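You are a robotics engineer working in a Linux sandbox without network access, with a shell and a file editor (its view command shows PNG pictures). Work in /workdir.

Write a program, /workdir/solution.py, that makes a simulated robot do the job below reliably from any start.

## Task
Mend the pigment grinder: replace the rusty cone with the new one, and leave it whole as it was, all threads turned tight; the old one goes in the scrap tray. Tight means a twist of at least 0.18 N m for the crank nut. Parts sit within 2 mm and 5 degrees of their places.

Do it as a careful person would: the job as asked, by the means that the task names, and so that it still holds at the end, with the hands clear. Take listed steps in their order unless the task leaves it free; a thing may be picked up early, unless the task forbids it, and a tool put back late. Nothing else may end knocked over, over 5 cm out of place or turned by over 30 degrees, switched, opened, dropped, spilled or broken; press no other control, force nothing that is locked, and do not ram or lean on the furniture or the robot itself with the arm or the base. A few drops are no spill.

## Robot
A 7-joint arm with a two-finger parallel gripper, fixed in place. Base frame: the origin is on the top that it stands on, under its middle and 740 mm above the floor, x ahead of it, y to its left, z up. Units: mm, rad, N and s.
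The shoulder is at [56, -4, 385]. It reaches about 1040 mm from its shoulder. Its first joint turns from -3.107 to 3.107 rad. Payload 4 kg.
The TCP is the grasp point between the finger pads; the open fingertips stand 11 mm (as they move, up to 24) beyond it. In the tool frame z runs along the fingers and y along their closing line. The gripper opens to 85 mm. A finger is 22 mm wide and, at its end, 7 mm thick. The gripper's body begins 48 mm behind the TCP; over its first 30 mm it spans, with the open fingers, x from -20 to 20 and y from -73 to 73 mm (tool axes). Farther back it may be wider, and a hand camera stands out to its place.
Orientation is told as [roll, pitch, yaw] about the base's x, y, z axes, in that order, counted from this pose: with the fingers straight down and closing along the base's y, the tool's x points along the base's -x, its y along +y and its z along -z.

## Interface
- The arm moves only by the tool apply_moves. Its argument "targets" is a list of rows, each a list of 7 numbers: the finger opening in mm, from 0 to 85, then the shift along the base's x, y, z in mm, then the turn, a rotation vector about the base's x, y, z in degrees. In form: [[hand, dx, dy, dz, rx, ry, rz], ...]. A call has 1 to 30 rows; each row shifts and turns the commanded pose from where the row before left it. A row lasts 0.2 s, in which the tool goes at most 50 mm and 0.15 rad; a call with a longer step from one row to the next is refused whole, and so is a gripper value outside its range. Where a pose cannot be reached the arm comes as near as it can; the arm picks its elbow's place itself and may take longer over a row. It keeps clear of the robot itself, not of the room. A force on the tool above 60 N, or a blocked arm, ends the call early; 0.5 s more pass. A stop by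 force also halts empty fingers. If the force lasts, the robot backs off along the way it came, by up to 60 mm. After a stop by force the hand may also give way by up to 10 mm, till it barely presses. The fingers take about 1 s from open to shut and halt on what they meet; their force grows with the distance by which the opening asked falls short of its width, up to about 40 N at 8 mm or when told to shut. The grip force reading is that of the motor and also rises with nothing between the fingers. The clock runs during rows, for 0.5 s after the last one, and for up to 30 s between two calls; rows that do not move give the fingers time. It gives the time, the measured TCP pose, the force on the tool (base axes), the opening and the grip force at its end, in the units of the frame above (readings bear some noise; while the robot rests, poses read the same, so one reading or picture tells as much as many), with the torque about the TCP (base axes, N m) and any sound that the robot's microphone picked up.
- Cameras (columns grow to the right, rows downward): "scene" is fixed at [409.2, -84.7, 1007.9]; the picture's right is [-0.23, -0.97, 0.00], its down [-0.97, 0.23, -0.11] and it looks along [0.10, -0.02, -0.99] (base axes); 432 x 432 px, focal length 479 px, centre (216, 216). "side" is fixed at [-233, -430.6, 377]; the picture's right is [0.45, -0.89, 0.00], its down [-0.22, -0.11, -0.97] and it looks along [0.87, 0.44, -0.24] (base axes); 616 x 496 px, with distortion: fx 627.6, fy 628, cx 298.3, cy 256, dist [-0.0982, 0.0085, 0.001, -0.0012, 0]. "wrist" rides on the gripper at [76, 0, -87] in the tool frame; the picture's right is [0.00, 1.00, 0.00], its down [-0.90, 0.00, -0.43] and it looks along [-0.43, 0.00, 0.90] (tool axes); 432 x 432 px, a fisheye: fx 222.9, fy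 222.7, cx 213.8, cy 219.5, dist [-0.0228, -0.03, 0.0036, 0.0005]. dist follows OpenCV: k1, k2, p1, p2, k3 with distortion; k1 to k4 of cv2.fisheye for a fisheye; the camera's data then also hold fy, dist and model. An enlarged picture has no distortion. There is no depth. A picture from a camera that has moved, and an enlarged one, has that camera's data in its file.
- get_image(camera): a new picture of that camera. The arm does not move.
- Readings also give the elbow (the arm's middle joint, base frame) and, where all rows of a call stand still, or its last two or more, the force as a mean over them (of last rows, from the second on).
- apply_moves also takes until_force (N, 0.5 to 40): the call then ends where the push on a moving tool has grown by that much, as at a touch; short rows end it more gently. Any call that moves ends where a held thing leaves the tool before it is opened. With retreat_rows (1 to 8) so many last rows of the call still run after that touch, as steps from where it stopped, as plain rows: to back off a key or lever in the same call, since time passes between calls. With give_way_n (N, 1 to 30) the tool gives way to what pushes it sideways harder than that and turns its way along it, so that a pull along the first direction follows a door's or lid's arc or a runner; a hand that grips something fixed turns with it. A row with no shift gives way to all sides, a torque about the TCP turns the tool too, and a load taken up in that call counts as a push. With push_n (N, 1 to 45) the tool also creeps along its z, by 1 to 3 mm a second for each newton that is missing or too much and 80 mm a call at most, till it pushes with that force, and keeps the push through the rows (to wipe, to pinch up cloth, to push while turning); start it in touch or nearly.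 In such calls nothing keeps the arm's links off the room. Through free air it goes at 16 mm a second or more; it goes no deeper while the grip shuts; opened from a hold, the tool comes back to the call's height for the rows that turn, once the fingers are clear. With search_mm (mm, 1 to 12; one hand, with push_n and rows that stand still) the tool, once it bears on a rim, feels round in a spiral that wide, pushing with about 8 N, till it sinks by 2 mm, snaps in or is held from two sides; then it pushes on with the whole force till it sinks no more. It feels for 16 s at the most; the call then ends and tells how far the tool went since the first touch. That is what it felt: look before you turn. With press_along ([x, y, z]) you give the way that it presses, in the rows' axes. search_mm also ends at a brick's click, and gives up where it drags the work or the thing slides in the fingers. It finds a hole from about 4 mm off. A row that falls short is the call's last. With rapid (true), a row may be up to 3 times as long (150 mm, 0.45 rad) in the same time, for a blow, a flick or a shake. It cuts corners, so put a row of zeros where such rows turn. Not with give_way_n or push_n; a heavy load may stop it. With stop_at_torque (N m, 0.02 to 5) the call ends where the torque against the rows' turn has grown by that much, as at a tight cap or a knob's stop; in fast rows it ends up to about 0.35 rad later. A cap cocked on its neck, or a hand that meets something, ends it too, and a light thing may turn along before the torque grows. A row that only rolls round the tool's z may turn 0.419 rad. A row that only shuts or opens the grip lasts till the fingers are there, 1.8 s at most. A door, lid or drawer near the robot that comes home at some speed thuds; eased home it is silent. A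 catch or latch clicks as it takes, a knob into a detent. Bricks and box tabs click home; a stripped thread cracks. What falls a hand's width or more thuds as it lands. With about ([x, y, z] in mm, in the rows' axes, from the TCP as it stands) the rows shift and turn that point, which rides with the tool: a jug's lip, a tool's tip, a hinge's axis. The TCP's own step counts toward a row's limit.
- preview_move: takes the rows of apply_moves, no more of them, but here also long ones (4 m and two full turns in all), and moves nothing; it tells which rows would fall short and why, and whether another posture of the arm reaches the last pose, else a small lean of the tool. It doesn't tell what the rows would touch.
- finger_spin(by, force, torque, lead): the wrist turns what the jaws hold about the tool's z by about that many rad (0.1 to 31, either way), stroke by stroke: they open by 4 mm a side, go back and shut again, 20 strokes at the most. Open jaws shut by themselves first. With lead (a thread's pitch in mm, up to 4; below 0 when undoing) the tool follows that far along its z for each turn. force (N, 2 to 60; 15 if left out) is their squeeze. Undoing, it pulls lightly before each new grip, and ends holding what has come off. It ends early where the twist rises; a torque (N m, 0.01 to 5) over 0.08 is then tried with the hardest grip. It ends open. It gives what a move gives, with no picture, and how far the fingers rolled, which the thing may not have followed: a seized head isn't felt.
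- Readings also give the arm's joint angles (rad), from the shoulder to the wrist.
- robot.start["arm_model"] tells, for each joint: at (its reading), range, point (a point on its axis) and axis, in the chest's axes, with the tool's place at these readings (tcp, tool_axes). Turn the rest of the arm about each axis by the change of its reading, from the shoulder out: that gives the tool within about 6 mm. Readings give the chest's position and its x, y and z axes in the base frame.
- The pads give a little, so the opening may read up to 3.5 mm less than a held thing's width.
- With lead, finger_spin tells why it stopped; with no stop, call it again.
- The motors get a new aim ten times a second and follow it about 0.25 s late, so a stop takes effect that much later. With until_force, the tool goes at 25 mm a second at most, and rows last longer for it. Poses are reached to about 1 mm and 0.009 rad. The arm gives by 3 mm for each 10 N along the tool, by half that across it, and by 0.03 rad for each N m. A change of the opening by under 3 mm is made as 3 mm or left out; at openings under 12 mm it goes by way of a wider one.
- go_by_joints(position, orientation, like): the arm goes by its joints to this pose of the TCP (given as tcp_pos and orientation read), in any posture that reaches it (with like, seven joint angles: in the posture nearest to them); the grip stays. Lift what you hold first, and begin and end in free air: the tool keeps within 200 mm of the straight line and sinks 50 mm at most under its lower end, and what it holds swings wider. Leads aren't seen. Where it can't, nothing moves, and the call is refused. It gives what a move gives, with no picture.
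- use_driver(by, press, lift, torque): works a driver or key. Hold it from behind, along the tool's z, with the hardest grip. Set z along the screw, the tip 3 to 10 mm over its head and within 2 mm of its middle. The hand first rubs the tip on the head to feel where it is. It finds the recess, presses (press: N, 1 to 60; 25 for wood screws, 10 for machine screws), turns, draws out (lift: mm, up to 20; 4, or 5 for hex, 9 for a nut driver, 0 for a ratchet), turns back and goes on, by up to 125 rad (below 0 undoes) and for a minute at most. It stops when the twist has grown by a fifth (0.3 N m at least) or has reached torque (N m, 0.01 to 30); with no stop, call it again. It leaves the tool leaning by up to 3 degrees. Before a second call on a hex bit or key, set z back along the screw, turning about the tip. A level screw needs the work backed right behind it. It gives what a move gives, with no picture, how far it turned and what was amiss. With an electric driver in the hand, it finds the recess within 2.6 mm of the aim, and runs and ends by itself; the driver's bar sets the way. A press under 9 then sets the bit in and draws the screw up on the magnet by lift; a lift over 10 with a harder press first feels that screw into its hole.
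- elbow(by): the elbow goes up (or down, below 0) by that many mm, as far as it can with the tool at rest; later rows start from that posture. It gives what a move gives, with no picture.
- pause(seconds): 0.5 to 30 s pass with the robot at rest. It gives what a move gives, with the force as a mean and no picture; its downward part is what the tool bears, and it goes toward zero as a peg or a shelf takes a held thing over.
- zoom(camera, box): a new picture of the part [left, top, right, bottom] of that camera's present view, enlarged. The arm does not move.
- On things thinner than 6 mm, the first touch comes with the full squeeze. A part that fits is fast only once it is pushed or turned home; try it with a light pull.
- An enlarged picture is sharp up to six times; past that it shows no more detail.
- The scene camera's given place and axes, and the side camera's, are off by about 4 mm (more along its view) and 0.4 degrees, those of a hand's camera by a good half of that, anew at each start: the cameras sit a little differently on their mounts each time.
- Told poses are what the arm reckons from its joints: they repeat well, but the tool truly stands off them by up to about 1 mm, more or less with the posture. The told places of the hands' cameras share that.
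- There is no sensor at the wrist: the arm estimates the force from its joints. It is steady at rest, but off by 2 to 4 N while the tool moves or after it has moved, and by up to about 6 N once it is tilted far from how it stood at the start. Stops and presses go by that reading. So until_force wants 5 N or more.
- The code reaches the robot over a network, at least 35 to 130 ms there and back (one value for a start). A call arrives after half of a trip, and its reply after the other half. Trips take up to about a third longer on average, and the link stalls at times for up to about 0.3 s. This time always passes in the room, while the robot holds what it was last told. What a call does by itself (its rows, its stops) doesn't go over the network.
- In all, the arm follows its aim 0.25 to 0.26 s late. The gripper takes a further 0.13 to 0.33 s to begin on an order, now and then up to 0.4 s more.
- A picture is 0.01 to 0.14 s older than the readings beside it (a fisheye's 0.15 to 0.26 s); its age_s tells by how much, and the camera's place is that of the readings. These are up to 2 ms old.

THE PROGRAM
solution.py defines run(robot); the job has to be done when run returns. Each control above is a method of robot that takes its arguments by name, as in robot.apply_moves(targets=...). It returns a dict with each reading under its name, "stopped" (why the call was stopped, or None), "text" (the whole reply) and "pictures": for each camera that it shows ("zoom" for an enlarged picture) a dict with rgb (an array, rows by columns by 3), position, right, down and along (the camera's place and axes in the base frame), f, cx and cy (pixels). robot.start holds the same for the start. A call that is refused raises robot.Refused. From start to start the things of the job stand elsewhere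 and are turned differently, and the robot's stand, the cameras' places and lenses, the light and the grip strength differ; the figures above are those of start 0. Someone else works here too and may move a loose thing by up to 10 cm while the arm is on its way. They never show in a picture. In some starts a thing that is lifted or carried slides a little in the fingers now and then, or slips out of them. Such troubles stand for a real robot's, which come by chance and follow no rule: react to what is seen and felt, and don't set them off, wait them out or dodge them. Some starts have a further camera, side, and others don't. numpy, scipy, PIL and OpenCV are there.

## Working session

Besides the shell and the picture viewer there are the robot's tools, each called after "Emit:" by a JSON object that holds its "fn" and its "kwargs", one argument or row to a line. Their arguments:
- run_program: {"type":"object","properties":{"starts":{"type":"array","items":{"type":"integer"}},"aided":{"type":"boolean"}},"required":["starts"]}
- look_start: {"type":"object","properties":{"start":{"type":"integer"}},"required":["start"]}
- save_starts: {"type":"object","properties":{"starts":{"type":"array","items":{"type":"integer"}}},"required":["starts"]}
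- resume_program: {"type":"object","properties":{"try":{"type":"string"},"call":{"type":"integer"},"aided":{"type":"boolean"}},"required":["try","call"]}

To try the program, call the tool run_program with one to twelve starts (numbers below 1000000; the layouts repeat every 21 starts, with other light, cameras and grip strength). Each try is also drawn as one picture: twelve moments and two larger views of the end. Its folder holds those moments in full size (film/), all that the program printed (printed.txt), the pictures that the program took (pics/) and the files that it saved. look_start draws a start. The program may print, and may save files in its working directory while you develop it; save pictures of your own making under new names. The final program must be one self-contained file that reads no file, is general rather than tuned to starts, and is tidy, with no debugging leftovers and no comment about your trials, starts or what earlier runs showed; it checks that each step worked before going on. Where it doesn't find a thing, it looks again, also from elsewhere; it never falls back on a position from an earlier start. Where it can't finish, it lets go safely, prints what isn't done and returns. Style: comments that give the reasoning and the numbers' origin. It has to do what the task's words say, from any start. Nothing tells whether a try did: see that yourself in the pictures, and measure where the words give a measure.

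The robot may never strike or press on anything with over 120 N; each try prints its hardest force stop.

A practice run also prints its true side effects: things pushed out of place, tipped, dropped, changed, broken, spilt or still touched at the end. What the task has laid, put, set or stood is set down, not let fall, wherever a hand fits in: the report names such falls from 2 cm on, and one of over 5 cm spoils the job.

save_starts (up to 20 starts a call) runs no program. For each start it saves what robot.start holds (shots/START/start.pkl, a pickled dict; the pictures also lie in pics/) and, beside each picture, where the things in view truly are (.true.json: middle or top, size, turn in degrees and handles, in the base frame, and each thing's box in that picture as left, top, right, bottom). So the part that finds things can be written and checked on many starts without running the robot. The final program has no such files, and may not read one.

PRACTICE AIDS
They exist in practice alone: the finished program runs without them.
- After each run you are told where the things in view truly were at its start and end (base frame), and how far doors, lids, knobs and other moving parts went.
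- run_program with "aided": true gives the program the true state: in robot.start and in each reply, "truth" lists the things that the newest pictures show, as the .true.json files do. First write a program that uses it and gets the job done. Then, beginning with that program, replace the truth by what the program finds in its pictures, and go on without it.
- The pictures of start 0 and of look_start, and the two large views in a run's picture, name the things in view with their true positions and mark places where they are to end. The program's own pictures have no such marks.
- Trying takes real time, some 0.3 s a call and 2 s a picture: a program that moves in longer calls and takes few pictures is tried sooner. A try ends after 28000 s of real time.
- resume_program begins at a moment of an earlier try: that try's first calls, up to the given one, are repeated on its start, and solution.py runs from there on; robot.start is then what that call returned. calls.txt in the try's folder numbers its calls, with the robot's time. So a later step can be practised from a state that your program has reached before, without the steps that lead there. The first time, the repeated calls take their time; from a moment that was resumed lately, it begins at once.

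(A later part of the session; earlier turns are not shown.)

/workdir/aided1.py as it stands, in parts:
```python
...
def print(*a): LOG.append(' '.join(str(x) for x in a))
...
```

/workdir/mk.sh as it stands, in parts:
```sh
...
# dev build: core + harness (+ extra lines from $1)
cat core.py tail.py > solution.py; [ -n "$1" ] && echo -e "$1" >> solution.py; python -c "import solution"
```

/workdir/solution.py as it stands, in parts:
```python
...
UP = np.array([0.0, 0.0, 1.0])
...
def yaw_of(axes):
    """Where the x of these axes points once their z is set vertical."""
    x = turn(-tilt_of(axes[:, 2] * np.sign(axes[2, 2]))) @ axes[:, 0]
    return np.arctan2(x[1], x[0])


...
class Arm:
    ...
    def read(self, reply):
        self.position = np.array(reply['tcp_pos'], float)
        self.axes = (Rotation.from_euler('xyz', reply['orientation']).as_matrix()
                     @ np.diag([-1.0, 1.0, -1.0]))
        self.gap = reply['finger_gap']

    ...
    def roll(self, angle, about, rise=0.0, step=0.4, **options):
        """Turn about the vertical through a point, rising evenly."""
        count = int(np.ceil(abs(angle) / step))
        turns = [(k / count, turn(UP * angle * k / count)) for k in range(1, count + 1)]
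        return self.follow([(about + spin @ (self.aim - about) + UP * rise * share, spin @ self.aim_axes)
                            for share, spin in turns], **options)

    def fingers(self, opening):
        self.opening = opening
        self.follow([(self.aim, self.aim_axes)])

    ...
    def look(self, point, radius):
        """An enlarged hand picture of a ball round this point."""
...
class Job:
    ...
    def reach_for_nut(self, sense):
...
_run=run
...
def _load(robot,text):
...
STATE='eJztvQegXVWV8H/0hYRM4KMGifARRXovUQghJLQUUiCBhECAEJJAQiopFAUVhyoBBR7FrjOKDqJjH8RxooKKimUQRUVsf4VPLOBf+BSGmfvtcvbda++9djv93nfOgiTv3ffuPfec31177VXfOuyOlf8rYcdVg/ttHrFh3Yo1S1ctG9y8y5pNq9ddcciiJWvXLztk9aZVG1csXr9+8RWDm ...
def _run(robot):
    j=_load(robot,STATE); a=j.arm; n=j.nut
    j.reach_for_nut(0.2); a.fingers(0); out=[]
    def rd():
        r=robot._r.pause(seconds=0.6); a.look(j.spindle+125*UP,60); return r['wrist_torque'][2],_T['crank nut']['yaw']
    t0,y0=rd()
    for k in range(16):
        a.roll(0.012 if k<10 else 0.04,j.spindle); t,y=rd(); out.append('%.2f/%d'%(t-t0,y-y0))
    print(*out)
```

```bash
cd /workdir; sed -n 480,900p core.py
```

```text
    def azimuth(self, point):
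        return np.arctan2(point[..., 1] - self.pivot[1], point[..., 0] - self.pivot[0])

    def radius(self, point):
        return length((point - self.pivot) * FLAT)

    def lean(self, point, tilt=np.zeros(3)):
        """This tilt of the tool, with as much lean added as the wrist needs to get there."""
        radius = self.radius(point + turn(tilt) @ UP * WRIST)
        angle = np.arcsin(np.clip((np.clip(radius, *WRIST_REACH) - radius) / WRIST, -0.6, 0.6))
        return tilt + angle * way(self.azimuth(point) + np.pi / 2)

    def follow(self, poses, **options):
        """Go through these poses, one a row. Tells whether the tool got to the last."""
        for first in range(0, len(poses), 30):
            path = [(self.aim, self.aim_axes)] + poses[first:first + 30]
            rows = []
            for (start, start_axes), (end, end_axes) in zip(path, path[1:]):
                rotation = Rotation.from_matrix(end_axes @ start_axes.T).as_rotvec(degrees=True)
                rows.append([float(x) for x in (self.opening, *(end - start), *rotation)])
            reply = self.robot.apply_moves(targets=rows, **options)
            self.aim, self.aim_axes = path[-1]
            self.read(reply)
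            short = bool(reply['stopped']) or length(self.position - self.aim) > 6
            if short or 'push_n' in options:  # the robot then counts on from where it is
                self.aim, self.aim_axes = self.position, self.axes
            if self.held and self.gap < self.held.width - 5:  # the pads give by 3.5 mm at most
                part, self.held = self.held, None
                part.foot, part.lost = self.position * FLAT, True
                raise Mishap(f'the {part.name} slipped out of the fingers')
            if reply['stopped'] and 'blocked' in reply['stopped']:
                raise Mishap('the arm was blocked')
            if short:
                return False
        return True

    def move(self, position, axes=None, step=45, settle=False, **options):
        """Swing round the first joint to a pose. The heading is counted from the arm's own
        direction, which is the last joint's angle, so that joint never crosses its stop."""
        axes = self.aim_axes if axes is None else axes
        start, end = ([self.azimuth(p), self.radius(p), p[2], wrap(yaw_of(a) - self.azimuth(p)),
                       *tilt_of(-a[:, 2])] for p, a in ((self.aim, self.aim_axes), (position, axes)))
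        change = np.subtract(end, start)
        change[0] = wrap(change[0])
        travel = length([change[0] * max(start[1], end[1]), change[1], change[2]])
        rotation = abs(change[0] + change[3]) + length(change[4:])
        count = int(np.ceil(max(1, travel / step, rotation / 0.14)))
        poses = []
        for azimuth, radius, height, heading, *tilt in np.linspace(start, start + change, count + 1)[1:]:
            poses.append((self.pivot + way(azimuth) * radius + UP * height,
                          tool_axes(azimuth + heading, tilt)))
        # The arm lags by 0.25 s and a picture by as much: two still rows keep it sharp in place.
        return self.follow(poses + poses[-1:] * (2 * settle), **options)

    def roll(self, angle, about, rise=0.0, step=0.4, **options):
        """Turn about the vertical through a point, rising evenly."""
        count = int(np.ceil(abs(angle) / step))
        turns = [(k / count, turn(UP * angle * k / count)) for k in range(1, count + 1)]
        return self.follow([(about + spin @ (self.aim - about) + UP * rise * share, spin @ self.aim_axes)
                            for share, spin in turns], **options)

    def fingers(self, opening):
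        self.opening = opening
        self.follow([(self.aim, self.aim_axes)])

    def tighten(self, angle, lead, torque):
        """Screw a thing down. Tells how far it turned, and whether it came to the torque."""
        reply = self.robot.finger_spin(by=angle, force=30, torque=torque, lead=lead)
        self.read(reply)
        self.aim, self.aim_axes, self.opening = self.position, self.axes, self.gap
        return abs(reply['fingers rolled']), 'torque asked for' in reply['text']

    def look(self, point, radius):
        """An enlarged hand picture of a ball round this point."""
        origin, axes = self.camera
        x, y, z = axes.T @ (self.axes.T @ (point - self.position) - origin)
        angle = np.arctan2(np.hypot(x, y), z)
        angle *= np.polyval([*self.lens['dist'][::-1], 1], angle ** 2)  # the fisheye's law
        middle = self.lens['f'] * angle * np.array([x, y]) / max(np.hypot(x, y), 1e-9)
        size = self.lens['rgb'].shape[0]
        half = np.clip(self.lens['f'] * np.arctan(radius / length([x, y, z])), size / 12, size / 2.5)
        u, v = np.clip(middle + [self.lens['cx'], self.lens['cy']], half, size - half)
        box = [int(u - half), int(v - half), int(u + half), int(v + half)]
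        return View(self.robot.zoom(camera='wrist', box=box)['pictures']['zoom'],
                    self.correction, self.wood, (self.position, self.axes, self.gap))

    def hold(self, part):
        """Note where the part sits in the hand."""
        self.held = part
        self.grasp = self.axes.T @ (part.foot - self.position), self.axes.T @ part.axes

    def carried(self):
        """The held part's foot and axes as the hand stands now."""
        return self.position + self.axes @ self.grasp[0], self.axes @ self.grasp[1]

    def carry(self, foot, axes=None, step=32, **options):
        """Move so that the held part's foot comes to this point."""
        axes = self.aim_axes if axes is None else axes
        return self.move(foot - axes @ self.grasp[0], axes, step, **options)


# --------------------------------------------------------------------------------------- job

SURVEY_HEIGHT = 340  # the TCP's; the leaflet, the tallest thing on the bench, is 265 high
TRAVEL_HEIGHT = 185  # the TCP's; the fingertips then pass 25 mm over the whole grinder
CARRY_HEIGHT = 150   # a held part's foot, 13 mm over the whole grinder
TOUCH = 7            # N; the force reading is off by up to 4 N in motion
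PITCH = 1.25         # the spindle's M8 thread
STROKE = 4.0         # rad a grip, well within the last joint's range of 6.1
RISE = STROKE * PITCH / (2 * np.pi)
TIGHT = 0.3          # N m; the 0.18 asked for and a margin for the reading
TRIES = 5


class Job:

    def __init__(self, robot):
        self.robot = robot
        self.arm = Arm(robot)
        self.parts = make_parts()
        self.rusty, self.new, self.hopper, self.cover, self.crank, self.nut = self.parts
        self.stack = [self.rusty, self.hopper, self.cover, self.crank, self.nut]  # on the spindle
        self.spindle = self.base_axes = self.tray = self.bench = None
        self.bad_spots, self.kept_free = [], []

    def steps(self):
        steps = [('find the grinder, the tray and the new cone', self.survey)]
        for part in (self.nut, self.crank, self.cover, self.hopper):
            steps.append((f'take off the {part.name}', lambda part=part: self.park(part)))
        steps.append(('put the rusty cone into the scrap tray', self.scrap))
        for part in (self.new, self.hopper, self.cover, self.crank):
            steps.append((f'fit the {part.name}', lambda part=part: self.fit(part)))
        return steps + [('screw on the nut and tighten it', self.screw_on)]

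    def attempt(self, step):
        """Every step starts from what it sees and holds, so it can simply be begun again."""
        for left in reversed(range(TRIES)):
            try:
                return step()
            except Mishap as mishap:
                if not left:
                    raise Failure(mishap)

    # ----- getting about

    def rise(self, height=TRAVEL_HEIGHT):
        arm = self.arm
        if arm.held:
            foot = arm.carried()[0]
            height = max(height, arm.position[2] - foot[2] + CARRY_HEIGHT)
            if length((foot - self.spindle) * FLAT) < 10 and foot[2] < SPINDLE_TOP + 3:
                self.draw_off(arm.held, foot[2])
        if arm.aim[2] < height - 1:
            arm.move(arm.aim * FLAT + UP * height, step=25 if arm.held else 45)

    def draw_off(self, part, level):
        """Slowly up the spindle: a part that sticks would lift the whole grinder."""
        arm = self.arm
        start = arm.aim
        if not arm.move(start + UP * (SPINDLE_TOP + 6 - level), step=5, until_force=15):
            arm.move(start, step=5, until_force=15)
            self.release()
            part.level = np.clip(level, part.seat, NUT_FREE - 0.5)
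            self.stack.append(part)
            raise Mishap(f'the {part.name} sticks on the spindle')

    def travel(self, position, axes):
        """Go up, across and down, so that nothing on the bench is in the way."""
        self.rise(max(position[2], TRAVEL_HEIGHT))
        down = self.arm.aim[2] > position[2] + 1
        self.arm.move(position * FLAT + UP * self.arm.aim[2], axes, settle=not down)
        if down:
            self.arm.move(position, settle=True)

    def look_down(self, point, radius, height=SURVEY_HEIGHT):
        """A picture from nearly straight over a point; the camera is 76 mm ahead of the TCP."""
        arm = self.arm
        heading = arm.azimuth(point)
        place = arm.pivot + way(heading) * np.clip(arm.radius(point) - 50, 260, 640)
        self.travel(place + UP * height, tool_axes(heading))
        return arm.look(point, radius)

    # ----- finding things

    def survey(self):
        arm = self.arm
        self.rise(SURVEY_HEIGHT)
        self.find_grinder(self.grinder_guesses())
        self.calibrate()
        view = self.look_down(self.spindle + 60 * UP, 100, 260)
        self.base_axes = self.sight_base(view, np.arange(0, np.pi / 2, 0.02))
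        yaws = np.arange(0, 2 * np.pi, 0.02)
        foot = self.spindle + UP * self.crank.seat
        _, axes = refine([view], self.crank.lever, foot, best_yaw(view, self.crank.lever, foot, yaws), yaw=0.05)
        if view.match(self.crank.lever, foot, axes, 0.5)[0] < GOOD_MATCH:
            raise Mishap("the crank's arm can't be made out")
        self.crank.axes, self.crank.home = axes, yaw_of(axes)
        along = way(arm.azimuth(self.spindle))
        views = [self.look_down(arm.pivot + along * radius, 600) for radius in (660, 480, 300)]
        self.bench = Bench(views, self.spindle)
        trays = [blue_tray(view, self.spindle, 500) for view in views]
        self.tray = next((tray for tray in trays if tray is not None), None)
        if self.tray is None:
            self.find_tray()
        self.find(self.new)
        self.bench.forget(self.new.foot, 45)  # it is kept track of as a part
        self.kept_free = [self.free_spot(self.hopper)[0]]  # the widest grip has the first choice

    def grinder_guesses(self):
        """Where to look: what the scene camera shows, then all round the arm."""
        arm = self.arm
        for _ in range(2):
            size = self.robot.start['pictures']['scene']['rgb'].shape
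            picture = self.robot.zoom(camera='scene', box=[0, 0, size[1], size[0]])['pictures']['zoom']
            for place in red_bases(View(picture), arm.pivot, 800):
                if 200 < arm.radius(place) < 760:
                    yield place
            aside = way(np.clip(arm.azimuth(arm.aim) + 0.9, -2.5, 2.5))  # the arm may hide it
            self.travel(arm.pivot + aside * 300 + UP * SURVEY_HEIGHT, arm.aim_axes)
        for azimuth in np.arange(-1.6, 2.5, 0.8):
            yield arm.pivot + way(azimuth) * 480

    def find_grinder(self, guesses):
        for guess in guesses:
            self.arm.wood = None
            wide = self.look_down(guess, 400)
            self.arm.wood = wide.wood
            for place in red_bases(wide, guess, 330):
                self.spindle = place
                if self.sight_grinder(self.look_down(place + 70 * UP, 90), 28):
                    return
        raise Failure('the grinder is nowhere to be seen')

    def stack_shape(self):
        """The rims on the spindle's axis that show from above as the stack now stands."""
        shown = [part for part in self.stack[-1:] + [self.cover] if part in self.stack]
        shape = [shifted(part.round, UP * part.level) for part in dict.fromkeys(shown)]
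        if self.nut not in self.stack:
            shape.append(SPINDLE_TIP)
        if self.hopper not in self.stack:
            shape.append(RECESS)
        return np.vstack(shape)

    def sight_grinder(self, view, half=8):
        """Measure the spindle's place anew. Tells whether the grinder is about where it was."""
        shape = self.stack_shape()
        foot, _ = refine([view], shape, best_place(view, shape, self.spindle, UPRIGHT, half), UPRIGHT)
        if view.match(shape, foot, UPRIGHT, 0.4)[0] < GOOD_MATCH - 0.15:  # parts hide each other
            return False
        if self.nut not in self.stack:  # the parts have play on it; its own tip has none
            tip, _ = refine([view], SPINDLE_TIP, best_place(view, SPINDLE_TIP, foot, UPRIGHT, 0.8), UPRIGHT)
            if view.match(SPINDLE_TIP, tip, UPRIGHT)[0] > GOOD_MATCH:
                foot = tip
        self.spindle = foot
        for part in self.stack:
            part.foot, part.lost = foot + UP * part.level, False
        return True

    def sight_base(self, view, yaws):
        axes = best_yaw(view, BASE, self.spindle, yaws)
        return refine([view], BASE, self.spindle, axes, yaw=0.03)[1]

    def calibrate(self):
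        """The camera sits some mm off its told place, and a bore forgives under 2 mm. Seen from
        several sides and heights, the nut has to stay in one place at its known height."""
        arm, shape = self.arm, self.stack_shape()
        heading, sightings = arm.azimuth(self.spindle), []
        spread = np.array([2, 2, 4, 0.004, 0.004, 0.004, 10, 10, 0.6])  # camera, then grinder

        def misses(unknown):
            values, rows = unknown * spread, [unknown]
            for view, seen in sightings:
                view.correct(values[:6])
                miss = view.local(top + values[6:]) - seen
                depth = miss @ seen / length(seen)
                # 0.4 mm across the line of sight, from the arm; along it, from the rims' size.
                rows.append((miss - depth * seen / length(seen)) / 0.4)
                rows.append([depth / (0.7 * (length(seen) / 150) ** 2)])
            return np.concatenate(rows)

        for back, height, swing in ((0, 250, 0), (70, 190, 0), (0, 175, 0), (0, 175, 2), (0, 175, -2)):
            top = self.spindle + UP * (self.nut.seat + self.nut.top)
            place = self.spindle - way(heading) * back + UP * height
            arm.move(place, tool_axes(heading + swing), settle=True)
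            view = arm.look(top - 20 * UP, 48)
            feet = [best_place(view, shape, self.spindle + UP * z, UPRIGHT, 8) for z in (-6, -3, 0, 3, 6)]
            foot = feet[view.match(shape, feet, UPRIGHT).argmax()]
            foot, _ = refine([view], shape, foot, UPRIGHT, lift=4)
            if view.match(shape, foot, UPRIGHT)[0] < GOOD_MATCH - 0.1:
                raise Mishap("the nut can't be made out")
            sightings.append((view, view.local(foot + UP * top[2])))
            values = least_squares(misses, np.zeros(9), loss='soft_l1').x * spread
            arm.correction, self.spindle = values[:6], (top + values[6:]) * FLAT
        for part in self.stack:
            part.foot = self.spindle + UP * part.seat

    def search_places(self, first):
        """Middles of pictures that cover the bench within reach, from this point outwards."""
        yield first
        cells = self.bench.cells[::5, ::5].reshape(-1, 3)
        cells = cells[(self.bench.inset(cells) > 15) & (self.arm.radius(cells) < 800)]
        cells = cells[abs(cells - first).max(1) > 110]
        while len(cells):
            nearest = cells[length(cells - first).argmin()]
            place = cells[length(cells - nearest) < 150].mean(0)
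            yield place
            cells = cells[(abs(cells - place).max(1) > 110) & (length(cells - nearest) > 30)]

    def find_tray(self):
        for place in self.search_places(self.spindle if self.tray is None else self.tray):
            self.tray = blue_tray(self.look_down(place, 260), place, 250)
            if self.tray is not None:
                return
        raise Failure('the scrap tray is nowhere to be seen')

    def lose(self, part):
        part.lost = True
        if part in self.stack:
            self.stack.remove(part)

    def find_on_spindle(self, part):
        """What falls over the spindle mostly slides down it, though not always all the way."""
        arm = self.arm
        self.travel(self.spindle + UP * 220, tool_axes(arm.azimuth(self.spindle)))
        view = arm.look(self.spindle + 110 * UP, 85)
        feet = self.spindle + np.arange(part.seat, SPINDLE_TOP + 1)[:, None] * UP
        part.foot, part.axes = feet[view.match(part.round, feet, UPRIGHT, 1.0).argmax()], UPRIGHT
        if part.lever is not None:
            part.axes = best_yaw(view, part.lever, part.foot, np.arange(0, 2 * np.pi, 0.03))
        # Rust on the red base and black round the spindle have faint rims.
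        if not self.measure(part, GOOD_MATCH - 0.15) or length((part.foot - self.spindle) * FLAT) > 8:
            return False
        part.level = part.seat if part.foot[2] < part.seat + 3 else part.foot[2]
        part.lost = False
        self.stack.append(part)
        return True

    def find(self, part):
        """Look for a part where it was last, then all over the bench."""
        arm = self.arm
        first = arm.aim * FLAT if part.foot is None else part.foot * FLAT
        if part.foot is not None and length(first - self.spindle) < 100 and self.find_on_spindle(part):
            return
        for height in (SURVEY_HEIGHT, SURVEY_HEIGHT + 40):
            for place in self.search_places(first):
                view = self.look_down(place, 150, height)
                for foot, axes in candidates(view, part, place + 3 * UP, 135)[:2]:
                    others = [p for p in self.parts if p is not part and not p.lost]
                    if self.bench.inset(foot) > -5 and all(length(p.foot - foot) > 20 for p in others):
                        part.foot, part.axes = foot, axes
                        if self.measure(part):
                            part.lost = False
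                            return
        raise Failure(f'the {part.name} is nowhere to be seen standing')

    def measure(self, part, least=GOOD_MATCH):
        """Height and tilt from two close pictures: a part may stand on the board, or its edge."""
        arm, views = self.arm, []
        axes = tool_axes(arm.azimuth(part.foot), arm.lean(part.foot))
        for side in (-35, 35):
            place = part.foot - axes[:, 2] * 130 + axes[:, 1] * side
            if length((place - self.spindle) * FLAT) < 170:
                place[2] = max(place[2], TRAVEL_HEIGHT)
            if views:
                arm.move(place, settle=True)
            else:
                self.travel(place, axes)
            views.append(arm.look(part.middle(), part.extent() + 8))
        sight = (views[0].origin - part.foot) / (views[0].origin - part.foot)[2]
        foot = best_place(views[0], part.shape, part.foot, part.axes, 10)
        feet = foot + np.arange(-12, 12, 0.5)[:, None] * sight  # all look alike in the first picture
        foot = feet[views[1].match(part.shape, feet, part.axes, 0.6).argmax()]
        yaw = 0.05 * (part.lever is not None)
        foot, axes = refine(views, part.shape, foot, part.axes, 4, 0.15, yaw)
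        foot, axes = foot + (axes[:, 2] - UP) * part.mouth, turn(UP * yaw_of(axes))
        upright = refine(views, part.shape, foot, axes, 4, 0, yaw)
        leaning = best_tilt(views, part, foot, axes, grid(np.zeros(3), 0.5, 0.04).reshape(-1, 3))
        for _ in range(2):
            leaning = refine(views, part.shape, *leaning, 4, 0.15, yaw)
        scores = np.array([[view.match(part.shape, *pose)[0] for view in views]
                           for pose in (upright, leaning)])
        leans = scores[1].mean() > scores[0].mean() + 0.04  # more freedom always gains a little
        part.foot, part.axes = leaning if leans else upright
        return (scores[int(leans)].min() > least
                and any(has_colour(view, part, part.foot, part.axes) for view in views))

    def sight(self, part, half=8):
        """Measure anew a part that is in view. Tells whether it is about where it was."""
        view = self.arm.look(part.middle(), part.extent() + half / 2)
        foot, axes = best_place(view, part.round, part.foot, part.axes, half), part.axes
        if part.lever is None:
            foot, axes = refine([view], part.shape, foot, axes)
        else:
            axes = best_yaw(view, part.lever, foot, yaw_of(axes) + np.arange(-0.4, 0.4, 0.02))
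            foot, axes = refine([view], part.shape, foot, axes, yaw=0.05)
        if view.match(part.shape, foot, axes, 0.3)[0] < GOOD_MATCH - 0.2:  # black on black is faint
            return False
        part.foot, part.axes = foot, axes
        return True

    def sight_held(self):
        """Measure how the part sits in the hand: it may have slid or turned on the way."""
        arm, part = self.arm, self.arm.held
        part.foot, part.axes = arm.carried()
        view = arm.look(part.middle(), part.extent() + 4)
        yaw = 0.05 * (part.lever is not None)
        foot = best_place(view, part.shape, part.foot, part.axes, 8)
        foot, axes = refine([view], part.shape, foot, part.axes, 0, 0.02, yaw)
        if length(foot - part.foot) > 1.2 or view.match(part.shape, foot, axes, 0.3)[0] < GOOD_MATCH:
            feet = [best_place(view, part.round, part.foot - UP * drop, part.axes, 8)
                    for drop in range(-12, 13, 3)]
            foot = feet[view.match(part.round, feet, part.axes, 0.4).argmax()]
            # Between flat pads it can turn only about their closing line.
            tilts = np.arange(-0.6, 0.6, 0.02)[:, None] * arm.axes[:, 1]
            foot, axes = best_tilt([view], part, foot, part.axes, tilts)
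            for _ in range(2):
                foot, axes = refine([view], part.shape, foot, axes, 5, 0.1, yaw)
        if view.match(part.shape, foot, axes, 0.3)[0] > GOOD_MATCH - 0.05:
            part.foot, part.axes = foot, axes
            arm.hold(part)
```

```bash
cd /workdir; sed -n 900,1320p core.py
```

```text
    # ----- room for the hand

    def gap_to_things(self, points, ignore):
        """Level distance to the nearest thing known to stand on the bench."""
        discs = [(self.spindle, 72), (self.tray, 76)]
        if self.hopper in self.stack and ignore is not self.hopper:
            discs += [(spot, 45) for spot in self.kept_free]
        for part in self.parts:
            if part is not ignore and part not in self.stack and not part.lost:
                # The new cone has its board, 80 mm square, under or beside it.
                discs.append((part.foot, 70 if part is self.new else part.radius))
                if part.lever is not None:
                    discs += [(part.foot + part.axes[:, 0] * x, 12) for x in (KNOB / 2, KNOB)]
        return np.min([length((points - at) * FLAT) - radius for at, radius in discs], 0)

    def room(self, part, feet, heading, opening):
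        """The least gap that the open hand keeps to anything, round this part at these places."""
        ahead, side = way(heading), way(heading + np.pi / 2)
        tall = [(self.spindle, 34)]
        if self.crank in self.stack:
            tall.append((self.spindle + self.crank.axes[:, 0] * KNOB, 12))
        # Discs that cover the gripper's body and the camera; only tall things reach up to them.
        upper = [(feet + ahead * x + side * y, size)
                 for x, y, size in ((0, 0, 62), (0, 50, 28), (0, -50, 28), (75, 0, 45))]
        gaps = [length((disc - at) * FLAT) - size - radius for disc, size in upper for at, radius in tall]
        gaps += [self.bench.inset(disc) + 55 - size for disc, size in upper]  # the leaflet leans back
        for finger in feet + side * (opening / 2 + 4), feet - side * (opening / 2 + 4):
            gaps += [self.gap_to_things(finger, part) - 12, self.bench.clearance(finger) - 10]
        return np.min(gaps, 0)

    def free_spot(self, part):
        """The foot and heading at which to lay a part: roomy first, then near the grinder."""
        arm, bench = self.arm, self.bench
        feet = bench.cells[::2, ::2].reshape(-1, 3)
        feet = feet[(bench.clearance(feet) > part.radius) & (arm.radius(feet) > WRIST_REACH[0] + 15)
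                    & (arm.radius(feet) < WRIST_REACH[1] - 15)]
        # The way there must not lead over the leaflet.
        between = self.spindle + np.linspace(0.3, 1, 8)[:, None, None] * (feet - self.spindle)
        feet = feet[bench.inset(between).min(0) > part.radius]
        heading = arm.azimuth(feet)
        ends = [feet] if part.lever is None else [feet + way(heading) * x for x in (0, KNOB / 2, KNOB)]
        gaps = [self.room(part, feet, heading, part.opening)]
        for end in ends:
            gaps += [bench.clearance(end) - part.radius, self.gap_to_things(end, part) - part.radius]
        gaps = np.min(gaps + [length(feet - spot) - 40 for spot in self.bad_spots], 0)
        if not len(feet) or gaps.max() < 3:
            raise Failure(f'there is no room on the bench for the {part.name}')
        best = (np.minimum(gaps, 30) - 0.03 * length(feet - self.spindle)).argmax()
        return feet[best], heading[best]

    def approach(self, part):
        """The tool's axes and opening for taking a part: along its axis, turned to where there is
        room, and with the fingers less wide where there is little."""
        arm = self.arm
        azimuth = arm.azimuth(part.foot)
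        tilt = arm.lean(part.foot, tilt_of(part.axes[:, 2]))
        if part.lever is not None:  # the fingers go on either side of the crank's arm
            swings = wrap(yaw_of(part.axes) - azimuth + np.array([0, np.pi]))
        elif part in self.stack or length(tilt - tilt_of(part.axes[:, 2])) > 0.03:
            swings = np.zeros(1)  # flat pads allow a lean only about their closing line
        else:
            swings = np.arange(-2.5, 2.6, 0.25)
        for opening in part.opening, part.width + 9:
            gaps = np.minimum(self.room(part, part.foot, azimuth + swings, opening), 15)
            if part in self.stack or gaps.max() > 0:
                break
        best = (gaps * (part not in self.stack) - 2 * abs(swings)).argmax()
        return tool_axes(azimuth + swings[best], tilt), opening

    # ----- handling

    def pick(self, part):
        """Take a part, looking again at each stage of the way down: it may have been moved."""
        arm = self.arm
        if arm.held is part:
            return
        if part.lost:
            self.find(part)
        if part in self.stack:
            self.hover_over_grinder()
        axes, opening = self.approach(part)
        arm.opening = opening

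        def grip_point():
            return part.foot + part.axes[:, 2] * part.pinch - axes[:, 2] * PAD_END

        clear = part.top - part.pinch + 5  # from here up the fingertips are over the part
        for stage, lift in enumerate((clear + 35, clear + 6, 0)):
            was = part.foot
            place = grip_point() - axes[:, 2] * lift
            if stage == 0:
                self.travel(place, axes)
                arrived = True
            else:
                arrived = arm.move(place, step=5, settle=True, until_force=12)
            seen = self.sight(part)
            if not seen or (stage and length(part.foot - was) > 3) or not arrived:
                if not seen:
                    self.lose(part)
                arm.move(arm.aim - axes[:, 2] * 30)
                raise Mishap(f"the {part.name} isn't where it was")
        arm.fingers(part.width - 12)  # 8 mm short of the width gives the full squeeze
        if abs(arm.gap - part.width + 1) > 3:
            arm.fingers(opening)
            self.lose(part)
            raise Mishap(f"the fingers didn't close on the {part.name}")
        self.take_up(part)

    def take_up(self, part):
        """Measure the gripped part while its height is still known, and lift it clear."""
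        arm = self.arm
        self.sight(part, 3)
        arm.hold(part)
        if part in self.stack:
            self.stack.remove(part)
        self.rise()

    def hover_over_grinder(self):
        """Measure the spindle's place from close by, in the posture that will work on it."""
        arm = self.arm
        heading = arm.azimuth(self.spindle)
        height = TRAVEL_HEIGHT + (arm.held.top if arm.held else 0)
        self.travel(self.spindle - way(heading) * 40 + UP * height, tool_axes(heading))
        if not self.sight_grinder(arm.look(self.spindle + 105 * UP, 55)):
            self.follow_grinder()

    def follow_grinder(self):
        """Find the grinder anew. If it has been turned, the parts' directions turn with it."""
        self.find_grinder([self.spindle] + list(self.search_places(self.spindle)))
        view = self.look_down(self.spindle + 30 * UP, 100, 260)
        axes = self.sight_base(view, yaw_of(self.base_axes) + np.arange(-0.78, 0.78, 0.02))
        change = axes @ self.base_axes.T
        if abs(yaw_of(change)) > 0.05:  # less is the error of measuring
            self.base_axes = axes
            for part in self.parts:
                part.home += yaw_of(change)
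                part.axes = change @ part.axes if part in self.stack else part.axes
        raise Mishap("the grinder isn't where it was")

    def upright_axes(self, heading):
        """The tool's axes at about this heading with which the held part is upright."""
        axes = tool_axes(heading)
        return turn(-tilt_of(axes @ self.arm.grasp[1][:, 2])) @ axes

    def lower(self, foot):
        """Lower the held part till it bears, and tell how far above this place that is."""
        arm = self.arm
        for force in (TOUCH, TOUCH + 3):  # the first stop may be no more than a wrong reading
            touched = not arm.carry(foot - 7 * UP, step=2.5, until_force=force)
            above = arm.carried()[0][2] - foot[2]
            if above < 1.5:
                break
        if touched and above > 3:  # it may have slid down in the fingers
            self.sight_held()
        return arm.carried()[0][2] - foot[2] if touched else -np.inf

    def release(self):
        arm, part = self.arm, self.arm.held
        part.foot, part.axes = arm.carried()
        arm.held = None
        arm.fingers(part.opening)
        arm.move(arm.aim - arm.aim_axes[:, 2] * 50, settle=True)

    def set_down(self, foot, axes):
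        """Set the held part down on a level surface and check that it stands there."""
        arm, part = self.arm, self.arm.held
        self.rise()
        arm.carry(foot * FLAT + UP * CARRY_HEIGHT, axes)
        arm.carry(foot + 40 * UP, settle=True)
        self.sight_held()
        arm.carry(foot + 6 * UP, step=5, until_force=TOUCH)
        if abs(self.lower(foot)) > 4:
            self.bad_spots.append(foot)
            raise Mishap(f"the {part.name} didn't come to bear where it should")
        self.release()
        part.foot, part.axes = part.foot * FLAT + UP * foot[2], turn(UP * yaw_of(part.axes))
        part.lost = not self.sight(part)

    def park(self, part):
        if part is self.nut and part in self.stack:
            self.unscrew()
        self.pick(part)
        foot, heading = self.free_spot(part)
        if part.lever is not None:
            heading += wrap(2 * (yaw_of(self.arm.axes) - yaw_of(self.arm.carried()[1]))) / 2
        self.set_down(foot, self.upright_axes(heading))

    def scrap(self):
        arm = self.arm
        self.pick(self.rusty)
        tray = blue_tray(self.look_down(self.tray - way(arm.azimuth(self.tray)) * 10, 170, 230), self.tray, 160)
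        if tray is None:
            self.find_tray()
        else:
            self.tray = tray
        floor = self.tray + 4 * UP
        self.set_down(floor, tool_axes(arm.azimuth(floor), arm.lean(floor)))
        if not self.rusty.lost:
            view = arm.look(self.rusty.middle(), 60)
            if within(view.colours(self.rusty.foot + rim(0, 27)[:, :3]), BLUE).mean() > 0.4:
                return
        raise Mishap("the rusty cone isn't in the tray")

    def bring_over_spindle(self, heading=None):
        """Hold the part upright 5 mm over the spindle: at this heading, or as it used to point."""
        arm = self.arm

        def axes():
            home = arm.held.home + yaw_of(arm.axes) - yaw_of(arm.carried()[1])
            return self.upright_axes(home if heading is None else heading)

        self.rise()
        arm.carry(self.spindle + UP * CARRY_HEIGHT, axes(), settle=True)
        # The part hides the tip from here, but enough shows to tell that the grinder has stayed.
        view = arm.look(self.spindle + 40 * UP, 90)
        shape = np.vstack([BASE, self.stack_shape()])
        if length(best_place(view, shape, self.spindle, self.base_axes, 15) - self.spindle) > 3:
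            self.follow_grinder()
        self.sight_held()
        arm.carry(self.spindle + UP * (SPINDLE_TOP + 10), axes(), step=8)
        arm.carry(self.spindle + UP * (SPINDLE_TOP + 5), settle=True)

    def line_up_hopper(self):
        """The recess forgives 1.5 mm and has no lead-in. In one picture, and at nearly one height,
        its rim and the hopper's edge can be lined up free of the camera's and the arm's errors."""
        arm = self.arm
        edge = rim(1, 28, NEAR, 96)
        mouth = np.vstack([rim(RECESS_TOP, radius, NEAR, 96) for radius in (29.5, 33.2)])
        arm.carry(self.spindle + UP * (RECESS_TOP + 4), step=5, settle=True, until_force=10)
        for _ in range(5):  # the joints stick, so a move ends up to 1 mm off
            view = arm.look(self.spindle + UP * (RECESS_TOP + 10), 44)
            here, there = (refine([view], shape, best_place(view, shape, foot, axes, 1.6), axes)[0]
                           for shape, foot, axes in ((edge, *arm.carried()), (mouth, self.spindle, UPRIGHT)))
            miss = (there - here) * FLAT
            if length(miss) < 0.7:
                break
            arm.move(arm.aim + miss * 0.8, settle=True)

    def push_past(self, height):
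        """Lower the held part to this height; if it bears on a rim, feel round for the way in."""
        arm = self.arm
        arm.move(arm.aim + UP * (height - arm.carried()[0][2]), step=2, until_force=TOUCH)
        if arm.carried()[0][2] > height + 1.5:
            arm.follow([(arm.aim, arm.aim_axes)] * 3, push_n=10, search_mm=4, press_along=[0, 0, -1])
        if arm.carried()[0][2] > height + 2:
            self.sight_held()  # the search may have gone in with the part slid down in the fingers
        if arm.carried()[0][2] > height + 2:
            raise Mishap(f"the {arm.held.name} won't go on")

    def fit(self, part):
        arm = self.arm
        if part.lost:
            self.find(part)
        self.hover_over_grinder()
        self.pick(part)
        # Only the crank's direction shows, and the new cone never had one.
        self.bring_over_spindle(None if part is self.crank else arm.azimuth(self.spindle))
        if part is self.hopper:  # it clears the spindle and the cone
            self.line_up_hopper()
            self.push_past(part.seat + 2)
        else:
            self.push_past(SPINDLE_TOP - 7)
        foot = arm.carried()[0] * FLAT + UP * part.seat
        if arm.carried()[0][2] > part.seat + 8:
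            arm.carry(foot + 6 * UP, step=5, until_force=12)
        if abs(self.lower(foot)) > 3:
            raise Mishap(f"the {part.name} doesn't reach its seat")
        self.release()
        self.stack.append(part)
        part.level = part.seat
        part.foot, part.axes = self.spindle + UP * part.seat, turn(UP * yaw_of(part.axes))
        if not self.sight(part) or length((part.foot - self.spindle) * FLAT) > 2.5:
            self.lose(part)
            raise Mishap(f"the {part.name} doesn't sit in its place")
        if part is self.crank and abs(wrap(yaw_of(part.axes) - part.home)) > 0.045:  # half of 5 degrees
            raise Mishap('the crank points another way than it did')

    # ----- the thread

    def turn_nut(self, sense):
        """One stroke, with the wrist wound up for it first: 1 undoes and -1 screws down."""
        arm, nut = self.arm, self.nut
        arm.fingers(nut.width + 8)
        heading = arm.azimuth(self.spindle)
        wound = wrap(yaw_of(arm.aim_axes) - heading)
        arm.move(self.spindle + UP * (nut.level + nut.pinch + PAD_END), tool_axes(heading + wound))
        if abs(sense * STROKE / 2 + wound) > 0.01:
            arm.roll(-sense * STROKE / 2 - wound, self.spindle)
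        arm.fingers(nut.width - 12)
        if abs(arm.gap - nut.width + 1) > 3:
            arm.fingers(nut.opening)
            raise Mishap("the fingers didn't close on the nut")
        arm.roll(sense * STROKE, self.spindle, sense * RISE)
        nut.level = np.clip(nut.level + sense * RISE, nut.seat, NUT_FREE)

    def nut_is_loose(self):
        """Pull by 3 mm. A thread that holds bends the arm by that much with under 10 N."""
        arm = self.arm
        start, before = arm.aim, arm.position[2]
        arm.move(start + 3 * UP)
        loose = arm.position[2] - before > 1.6
        if not loose:
            arm.move(start)
        return loose

    def reach_for_nut(self, sense):
        arm, nut = self.arm, self.nut
        arm.opening = nut.opening
        heading = arm.azimuth(self.spindle) - sense * STROKE / 2
        self.travel(self.spindle + UP * 180, tool_axes(heading))
        was = self.spindle
        if not self.sight_grinder(arm.look(self.spindle + 120 * UP, 50)):
            self.follow_grinder()
        if length(self.spindle - was) < 1.5:  # the place from five sides beats that from one
            self.spindle = was
        arm.move(self.spindle + UP * (nut.level + nut.pinch + PAD_END), step=5, until_force=12)

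    def unscrew(self):
        arm, nut = self.arm, self.nut
        self.reach_for_nut(1)
        for _ in range(16):  # the thread is 8 mm long, which takes ten
            self.turn_nut(1)
            if nut.level > NUT_FREE - 2 and self.nut_is_loose():
                nut.foot = arm.position - UP * (nut.pinch + PAD_END)
                return self.take_up(nut)
        arm.fingers(nut.opening)
        raise Failure("the nut won't come off")

    def start_thread(self):
        arm, nut = self.arm, self.nut
        self.hover_over_grinder()
        self.pick(nut)
        self.bring_over_spindle(arm.azimuth(self.spindle) + STROKE / 2)
        arm.move(arm.aim - 13 * UP, step=1.5, until_force=6)
        if arm.carried()[0][2] > NUT_FREE + 2.5:  # it may have slid down in the fingers
            self.sight_held()
        # A push alone may make the thread catch, so a nut is given up only if it is loose.
        if abs(arm.carried()[0][2] - NUT_FREE) > 3 and self.nut_is_loose():
            raise Mishap("the nut doesn't sit on the spindle's tip")
        arm.move(arm.aim * FLAT + UP * (arm.position[2] - 1.5))  # 5 N
        arm.roll(-STROKE, arm.carried()[0], -RISE)
        arm.move(arm.position + UP)
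        if self.nut_is_loose():
            raise Mishap("the nut's thread didn't catch")
        arm.held, nut.level = None, NUT_FREE - RISE / 2
        self.stack.append(nut)

    def screw_on(self):
        arm, nut = self.arm, self.nut
        if nut.lost:
            self.find(nut)
        if nut in self.stack and nut.level < NUT_FREE:
            self.reach_for_nut(-1)
        else:
            self.start_thread()
        while nut.level > nut.seat + RISE:
            self.turn_nut(-1)
        # One stop may be a wrong reading, so it has to come twice more on the spot. Weak
        # fingers slip before the full torque, and get a smaller margin.
        stops = 0
        for torque in [TIGHT] * 6 + [0.8 * TIGHT] * 6:
            turned, stopped = arm.tighten(2 * np.pi, PITCH, torque)
            stops = stopped * (stops + 1 if turned < 0.4 else 1)
            if stops == 3:
                break
        else:
            raise Failure("the nut doesn't get tight")
        nut.level = nut.seat
        arm.fingers(nut.opening)
        self.rise()
        self.inspect()

    def inspect(self):
        """A nut that is tight but stands high has caught askew, and has to come off again."""
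        nut = self.nut
        nut.foot, nut.axes = self.spindle + UP * nut.seat, UPRIGHT
        if not self.measure(nut, GOOD_MATCH - 0.15):
            raise Mishap("the nut can't be made out")
        if nut.foot[2] > nut.seat + 3:
            nut.level = min(nut.foot[2], NUT_FREE)
            self.unscrew()
            raise Mishap("the nut got tight before it was down")

    def clear_away(self):
        """Leave nothing in the hand, and the hand well clear of the work."""
        part = self.arm.held
        try:
            if part is not None:
                foot, heading = self.free_spot(part)
                self.set_down(foot, self.upright_axes(heading))
        except (Mishap, Failure):
            if self.arm.held:
                self.lower(self.arm.carried()[0] * FLAT)
                self.release()
        if self.arm.opening < 30:
            self.arm.fingers(50)
        self.rise(280)


def run(robot):
    job = Job(robot)
    steps = job.steps()
    try:
        while steps:
            job.attempt(steps[0][1])
            steps.pop(0)
    except (Failure, robot.Refused) as reason:
        print(f'Stopped: {reason}. Not done: {"; ".join(name for name, _ in steps)}.')
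    try:
        job.attempt(job.clear_away)
    except (Failure, robot.Refused) as reason:
        print(f"The hand couldn't be taken clear: {reason}.")
```

Emit:
{"fn": "resume_program", "kwargs": {
  "try": "022_start54",
  "call": 373,
  "aided": true
}}

```text
start 54: the program ran to its end; ended at 657 s after 55 calls; force stops 0; side effects: hm nut is still touched; picture: runs/023_start54/film.png
truly, at the start (base frame, mm): pigment grinder middle [224.0, 481.0, 65.0], turned 135.0 degrees; new cone middle [177.0, 274.0, 23.0], turned -125.0 degrees; grinder hopper middle [224.0, 481.0, 68.0], turned 135.0 degrees; hopper cover middle [224.0, 481.0, 95.0], turned 135.0 degrees; grinder crank middle [203.0, 502.0, 121.0], turned 135.0 degrees; crank nut middle [224.0, 481.0, 128.0], turned 135.0 degrees; scrap top [154.0, 738.0, 4.0], turned 79.0 degrees; grinder leaflet middle [-31.0, 450.0, 133.0], turned 89.0 degrees; scrap tray middle [154.0, 738.0, 13.0], turned 79.0 degrees; spares board middle [136.0, 227.0, 9.0], turned 95.0 degrees; letter r block middle [282.0, 200.0, 12.0], turned 76.0 degrees
truly, at the end (base frame, mm): pigment grinder middle [224.0, 481.0, 65.0], turned 135.0 degrees; new cone middle [224.0, 482.0, 63.0], turned -131.0 degrees; grinder hopper middle [224.0, 481.0, 68.0], turned 135.0 degrees; hopper cover middle [224.0, 481.0, 95.0], turned 138.0 degrees; grinder crank middle [204.0, 502.0, 121.0], turned 133.0 degrees; crank nut middle [224.0, 481.0, 128.0], turned -127.0 degrees; rusty cone middle [154.0, 734.0, 21.0], turned 150.0 degrees; scrap top [154.0, 738.0, 4.0], turned 79.0 degrees; grinder leaflet middle [-31.0, 450.0, 133.0], turned 89.0 degrees; scrap tray middle [154.0, 738.0, 13.0],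 turned 79.0 degrees; spares board middle [136.0, 227.0, 9.0], turned 95.0 degrees; letter r block middle [282.0, 200.0, 12.0], turned 76.0 degrees; white flat box right back ear middle [185.0, 499.0, -168.0], turned to 0.0 degrees (shut 90.0, open 0.0); white flat box right side middle [185.0, 397.0, -168.0], turned to 0.0 degrees (shut 90.0, open 0.0); white flat box right lid wing middle [174.0, 600.0, -168.0], turned to 0.0 degrees (shut 90.0, open 0.0); white flat box back wall middle [70.0, 500.0, -168.0], turned to -0.0 degrees (shut 90.0, open 0.0)
truly, parts that move: white flat box right back ear turns from 90 (shut) to 0 (open) degrees: 0 at the start, 0 to 0 on the way, 0 at the end; white flat box right side turns from 90 (shut) to 0 (open) degrees: 0 at the start, 0 to 0 on the way, 0 at the end; white flat box right lid wing turns from 90 (shut) to 0 (open) degrees: 0 at the start, 0 to 0 on the way, 0 at the end; white flat box back wall turns from 90 (shut) to 0 (open) degrees: -0 at the start, -0 to -0 on the way, -0 at the end; white flat box right front ear turns from 90 (shut) to 0 (open) degrees: -0 at the start, -0 to -0 on the way, -0 at the end; white flat box front wall turns from 90 (shut) to 0 (open) degrees: -0 at the start, -0 to -0 on the way, -0 at the end; white flat box wall top turns from 90 (shut) to 0 (open) degrees: -0 at the start, -0 to -0 on the way, -0 at the end; white flat box inner wall turns from 90 (shut) to 0 (open) degrees: -0 at the start, -0 to -0 on the way, -0 at the end
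0.04/0 0.03/1 -0.02/1 -0.02/1 0.07/1 0.10/2 -0.04/2 0.04/2 0.06/2 0.13/2 0.13/3 0.20/3 0.20/3 0.02/3 0.04/3 -0.09/3
mishaps: []
```

```bash
cd /workdir; cat runs/023_start54/log.txt | cut -c1-220; echo; grep -n -A14 "screw_on" runs/022_start54/log.txt | head -5; grep -n "tighten\|by=" runs/022_start54/log.txt | cut -c1-330; tail -5 runs/023_start54/calls.txt | cut -c1-250
```

```text
  618 sight_grinder True v0 0.56 0.43 [224.0 482.2 0.0] err[-0.0 1.2 -0.0]
  620 .c4 7 until_f=12 (223.90 482.30 148.50) F (-0.80 -1.20 0.30) tz 0.04 gap 52.30 
  656 END cpu 1.05 tray [154.9 737.6 0.0] crank angle 133.90 {'pigment grinder': ([224.0, 481.0, 65.0], 135.0, 0), 'grinder crank': ([204.0, 502.0, 121.0], 133.0, 0)}

159:  432 > screw_on
160-  432  > start_thread
161-  436   sight_grinder True v83 0.51 0.50 [223.9 482.1 0.0] err[-0.1 1.1 -0.0]
162-  440   sight nut True v84 0.84 [270.0 349.3 0.0] R(0.0,0.0,y-127.0) err[-0.0 1.3 0.0] ttilt 0 tyaw 133.0
163-  442   .c306 8 until_f=12 (270.50 349.80 45.90) F (0.90 -1.20 0.90) tz 0.10 gap 52.60 
173:  585  .c364 0 by=6.283185307179586 force=30 torque=0.3 lead=1.25 (224.20 481.50 147.70) F (-0.50 -0.80 0.00) tz -0.07 gap 41.30 fingers rolled: 1.85 | strokes: 3 | stopped: the twist at the wrist rose to the torque asked for
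174:  585  tighten (1.85 True) ((120.00 -123.00) (106.00 133.00) (0.00 135.00)) (135.00 135.00 135.00)
175:  597  .c365 0 by=6.283185307179586 force=30 torque=0.3 lead=1.25 (224.40 481.70 147.70) F (-0.70 0.00 0.30) tz 0.03 gap 41.70 fingers rolled: 0.035 | strokes: 2 | stopped: the twist at the wrist rose to the torque asked for
176:  597  tighten (0.04 True) ((120.00 -128.00) (106.00 133.00) (0.00 135.00)) (135.00 135.00 135.00)
177:  609  .c366 0 by=6.283185307179586 force=30 torque=0.3 lead=1.25 (224.20 481.40 147.50) F (0.20 0.90 0.10) tz -0.07 gap 41.70 fingers rolled: 0.035 | strokes: 2 | stopped: the twist at the wrist rose to the torque asked for
178:  609  tighten (0.04 True) ((120.00 -130.00) (106.00 133.00) (0.00 135.00)) (135.00 135.00 135.00)
424 654.6 s pause
425 654.7 s zoom
426 655.5 s apply_moves
427 656.6 s pause
428 656.7 s zoom
```

```bash
cd /workdir; for d in runs/022_start*; do echo $d; grep "tighten " $d/log.txt | cut -c1-200; done | head -80
```

```text
runs/022_start42
  570  tighten (2.15 True) ((120.00 87.00) (106.00 -13.00) (0.00 -11.00)) (-11.00 -11.00 -11.00)
  582  tighten (0.04 True) ((120.00 84.00) (106.00 -13.00) (0.00 -11.00)) (-11.00 -11.00 -11.00)
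  595  tighten (0.02 True) ((120.00 82.00) (106.00 -13.00) (0.00 -11.00)) (-11.00 -11.00 -11.00)
  626  tighten (0.04 True) ((120.00 81.00) (106.00 -13.00) (0.00 -11.00)) (-11.00 -11.00 -11.00)
  638  tighten (0.02 True) ((120.00 79.00) (106.00 -13.00) (0.00 -11.00)) (-11.00 -11.00 -11.00)
  651  tighten (0.02 True) ((120.00 78.00) (106.00 -13.00) (0.00 -11.00)) (-11.00 -11.00 -11.00)
runs/022_start43
runs/022_start46
  602  tighten (1.97 True) ((120.00 124.00) (106.00 20.00) (0.00 20.00)) (20.00 20.00 20.00)
  614  tighten (0.02 True) ((120.00 122.00) (106.00 20.00) (0.00 20.00)) (20.00 20.00 20.00)
  627  tighten (0.04 True) ((120.00 121.00) (106.00 20.00) (0.00 20.00)) (20.00 20.00 20.00)
runs/022_start48
  581  tighten (2.13 True) ((120.00 119.00) (106.00 4.00) (0.00 4.00)) (4.00 4.00 4.00)
  594  tighten (0.04 True) ((120.00 112.00) (106.00 4.00) (0.00 4.00)) (4.00 4.00 4.00)
  606  tighten (0.02 True) ((120.00 109.00) (106.00 4.00) (0.00 4.00)) (4.00 4.00 4.00)
runs/022_start51
  600  tighten (1.97 True) ((120.00 156.00) (106.00 49.00) (0.00 50.00)) (50.00 50.00 50.00)
  613  tighten (0.02 True) ((120.00 152.00) (106.00 49.00) (0.00 50.00)) (50.00 50.00 50.00)
  625  tighten (0.02 True) ((120.00 150.00) (106.00 49.00) (0.00 50.00)) (50.00 50.00 50.00)
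runs/022_start52
  579  tighten (1.97 True) ((120.00 -174.00) (106.00 81.00) (0.00 81.00)) (81.00 81.00 81.00)
  592  tighten (0.04 True) ((120.00 -177.00) (106.00 81.00) (0.00 81.00)) (81.00 81.00 81.00)
  605  tighten (0.02 True) ((120.00 -178.00) (106.00 81.00) (0.00 81.00)) (81.00 81.00 81.00)
runs/022_start54
  585  tighten (1.85 True) ((120.00 -123.00) (106.00 133.00) (0.00 135.00)) (135.00 135.00 135.00)
  597  tighten (0.04 True) ((120.00 -128.00) (106.00 133.00) (0.00 135.00)) (135.00 135.00 135.00)
  609  tighten (0.04 True) ((120.00 -130.00) (106.00 133.00) (0.00 135.00)) (135.00 135.00 135.00)
runs/022_start55
  573  tighten (1.92 True) ((120.00 -125.00) (106.00 113.00) (0.00 113.00)) (113.00 113.00 113.00)
  585  tighten (0.02 True) ((120.00 -135.00) (106.00 113.00) (0.00 113.00)) (113.00 113.00 113.00)
  598  tighten (0.02 True) ((120.00 -137.00) (106.00 113.00) (0.00 113.00)) (113.00 113.00 113.00)
runs/022_start56
  579  tighten (2.15 True) ((120.00 139.00) (106.00 26.00) (0.00 26.00)) (26.00 26.00 26.00)
  592  tighten (0.02 True) ((120.00 136.00) (106.00 26.00) (0.00 26.00)) (26.00 26.00 26.00)
  605  tighten (0.02 True) ((120.00 134.00) (106.00 26.00) (0.00 26.00)) (26.00 26.00 26.00)
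runs/022_start57
  647  tighten (1.92 True) ((120.00 104.00) (106.00 -6.00) (0.00 -4.00)) (-4.00 -4.00 -4.00)
  659  tighten (0.02 True) ((120.00 102.00) (106.00 -6.00) (0.00 -4.00)) (-4.00 -4.00 -4.00)
  672  tighten (0.04 True) ((120.00 99.00) (106.00 -6.00) (0.00 -4.00)) (-4.00 -4.00 -4.00)
runs/022_start60
  567  tighten (2.13 True) ((120.00 151.00) (106.00 48.00) (0.00 47.00)) (47.00 47.00 47.00)
  580  tighten (0.00 True) ((120.00 148.00) (106.00 48.00) (0.00 47.00)) (47.00 47.00 47.00)
  593  tighten (0.00 True) ((120.00 147.00) (106.00 48.00) (0.00 47.00)) (47.00 47.00 47.00)
runs/022_start61
  585  tighten (1.94 True) ((120.00 -129.00) (106.00 117.00) (0.00 117.00)) (117.00 117.00 117.00)
  598  tighten (0.02 True) ((120.00 -134.00) (106.00 117.00) (0.00 117.00)) (117.00 117.00 117.00)
  611  tighten (0.02 True) ((120.00 -139.00) (106.00 117.00) (0.00 117.00)) (117.00 117.00 117.00)
```

```bash
cd /workdir; tail -12 solution.py | cut -c1-120; python - <<'E'
s=open('solution.py').read()
i=s.rindex('def _run(robot):')
s=s[:i]+'''def _run(robot):
    j=_load(robot,STATE); a=j.arm; n=j.nut
    j.reach_for_nut(0.2); a.fingers(0); a.fingers(0); out=[]
    def rd():
        r=robot._r.pause(seconds=2.0); a.read(r); a.look(j.spindle+125*UP,60); return r['wrist_torque'][2],_T['crank nut']['yaw'],np.degrees(yaw_of(a.axes)),r['finger_gap'],r['grip_force'],r['joint angles'][-1]
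    t0,y0,h0,*_=rd(); print('t0',t0,y0,h0,_)
    for k in range(24):
        a.roll(0.02 if k<14 else 0.06,j.spindle); t,y,h,g,f,q=rd(); print('%.2f nut %d hand %.1f aim %.1f gap %.1f grip %.0f q %.3f'%(t,y-y0,h-h0,np.degrees(yaw_of(a.aim_axes))-h0,g,f,q))
'''
open('solution.py','w').write(s)
E
python -c "import solution"
```

```text
    return _att(self,step)
Job.attempt=_att2
STATE='eJztvQegXVWV8H/0hYRM4KMGifARRXovUQghJLQUUiCBhECAEJJAQiopFAUVhyoBBR7FrjOKDqJjH8RxooKKimUQRUVsf4VPLOBf+BSGmfvtcvbda
def _run(robot):
    j=_load(robot,STATE); a=j.arm; n=j.nut
    j.reach_for_nut(0.2); a.fingers(0); out=[]
    def rd():
        r=robot._r.pause(seconds=0.6); a.look(j.spindle+125*UP,60); return r['wrist_torque'][2],_T['crank nut']['yaw']
    t0,y0=rd()
    for k in range(16):
        a.roll(0.012 if k<10 else 0.04,j.spindle); t,y=rd(); out.append('%.2f/%d'%(t-t0,y-y0))
    print(*out)
```

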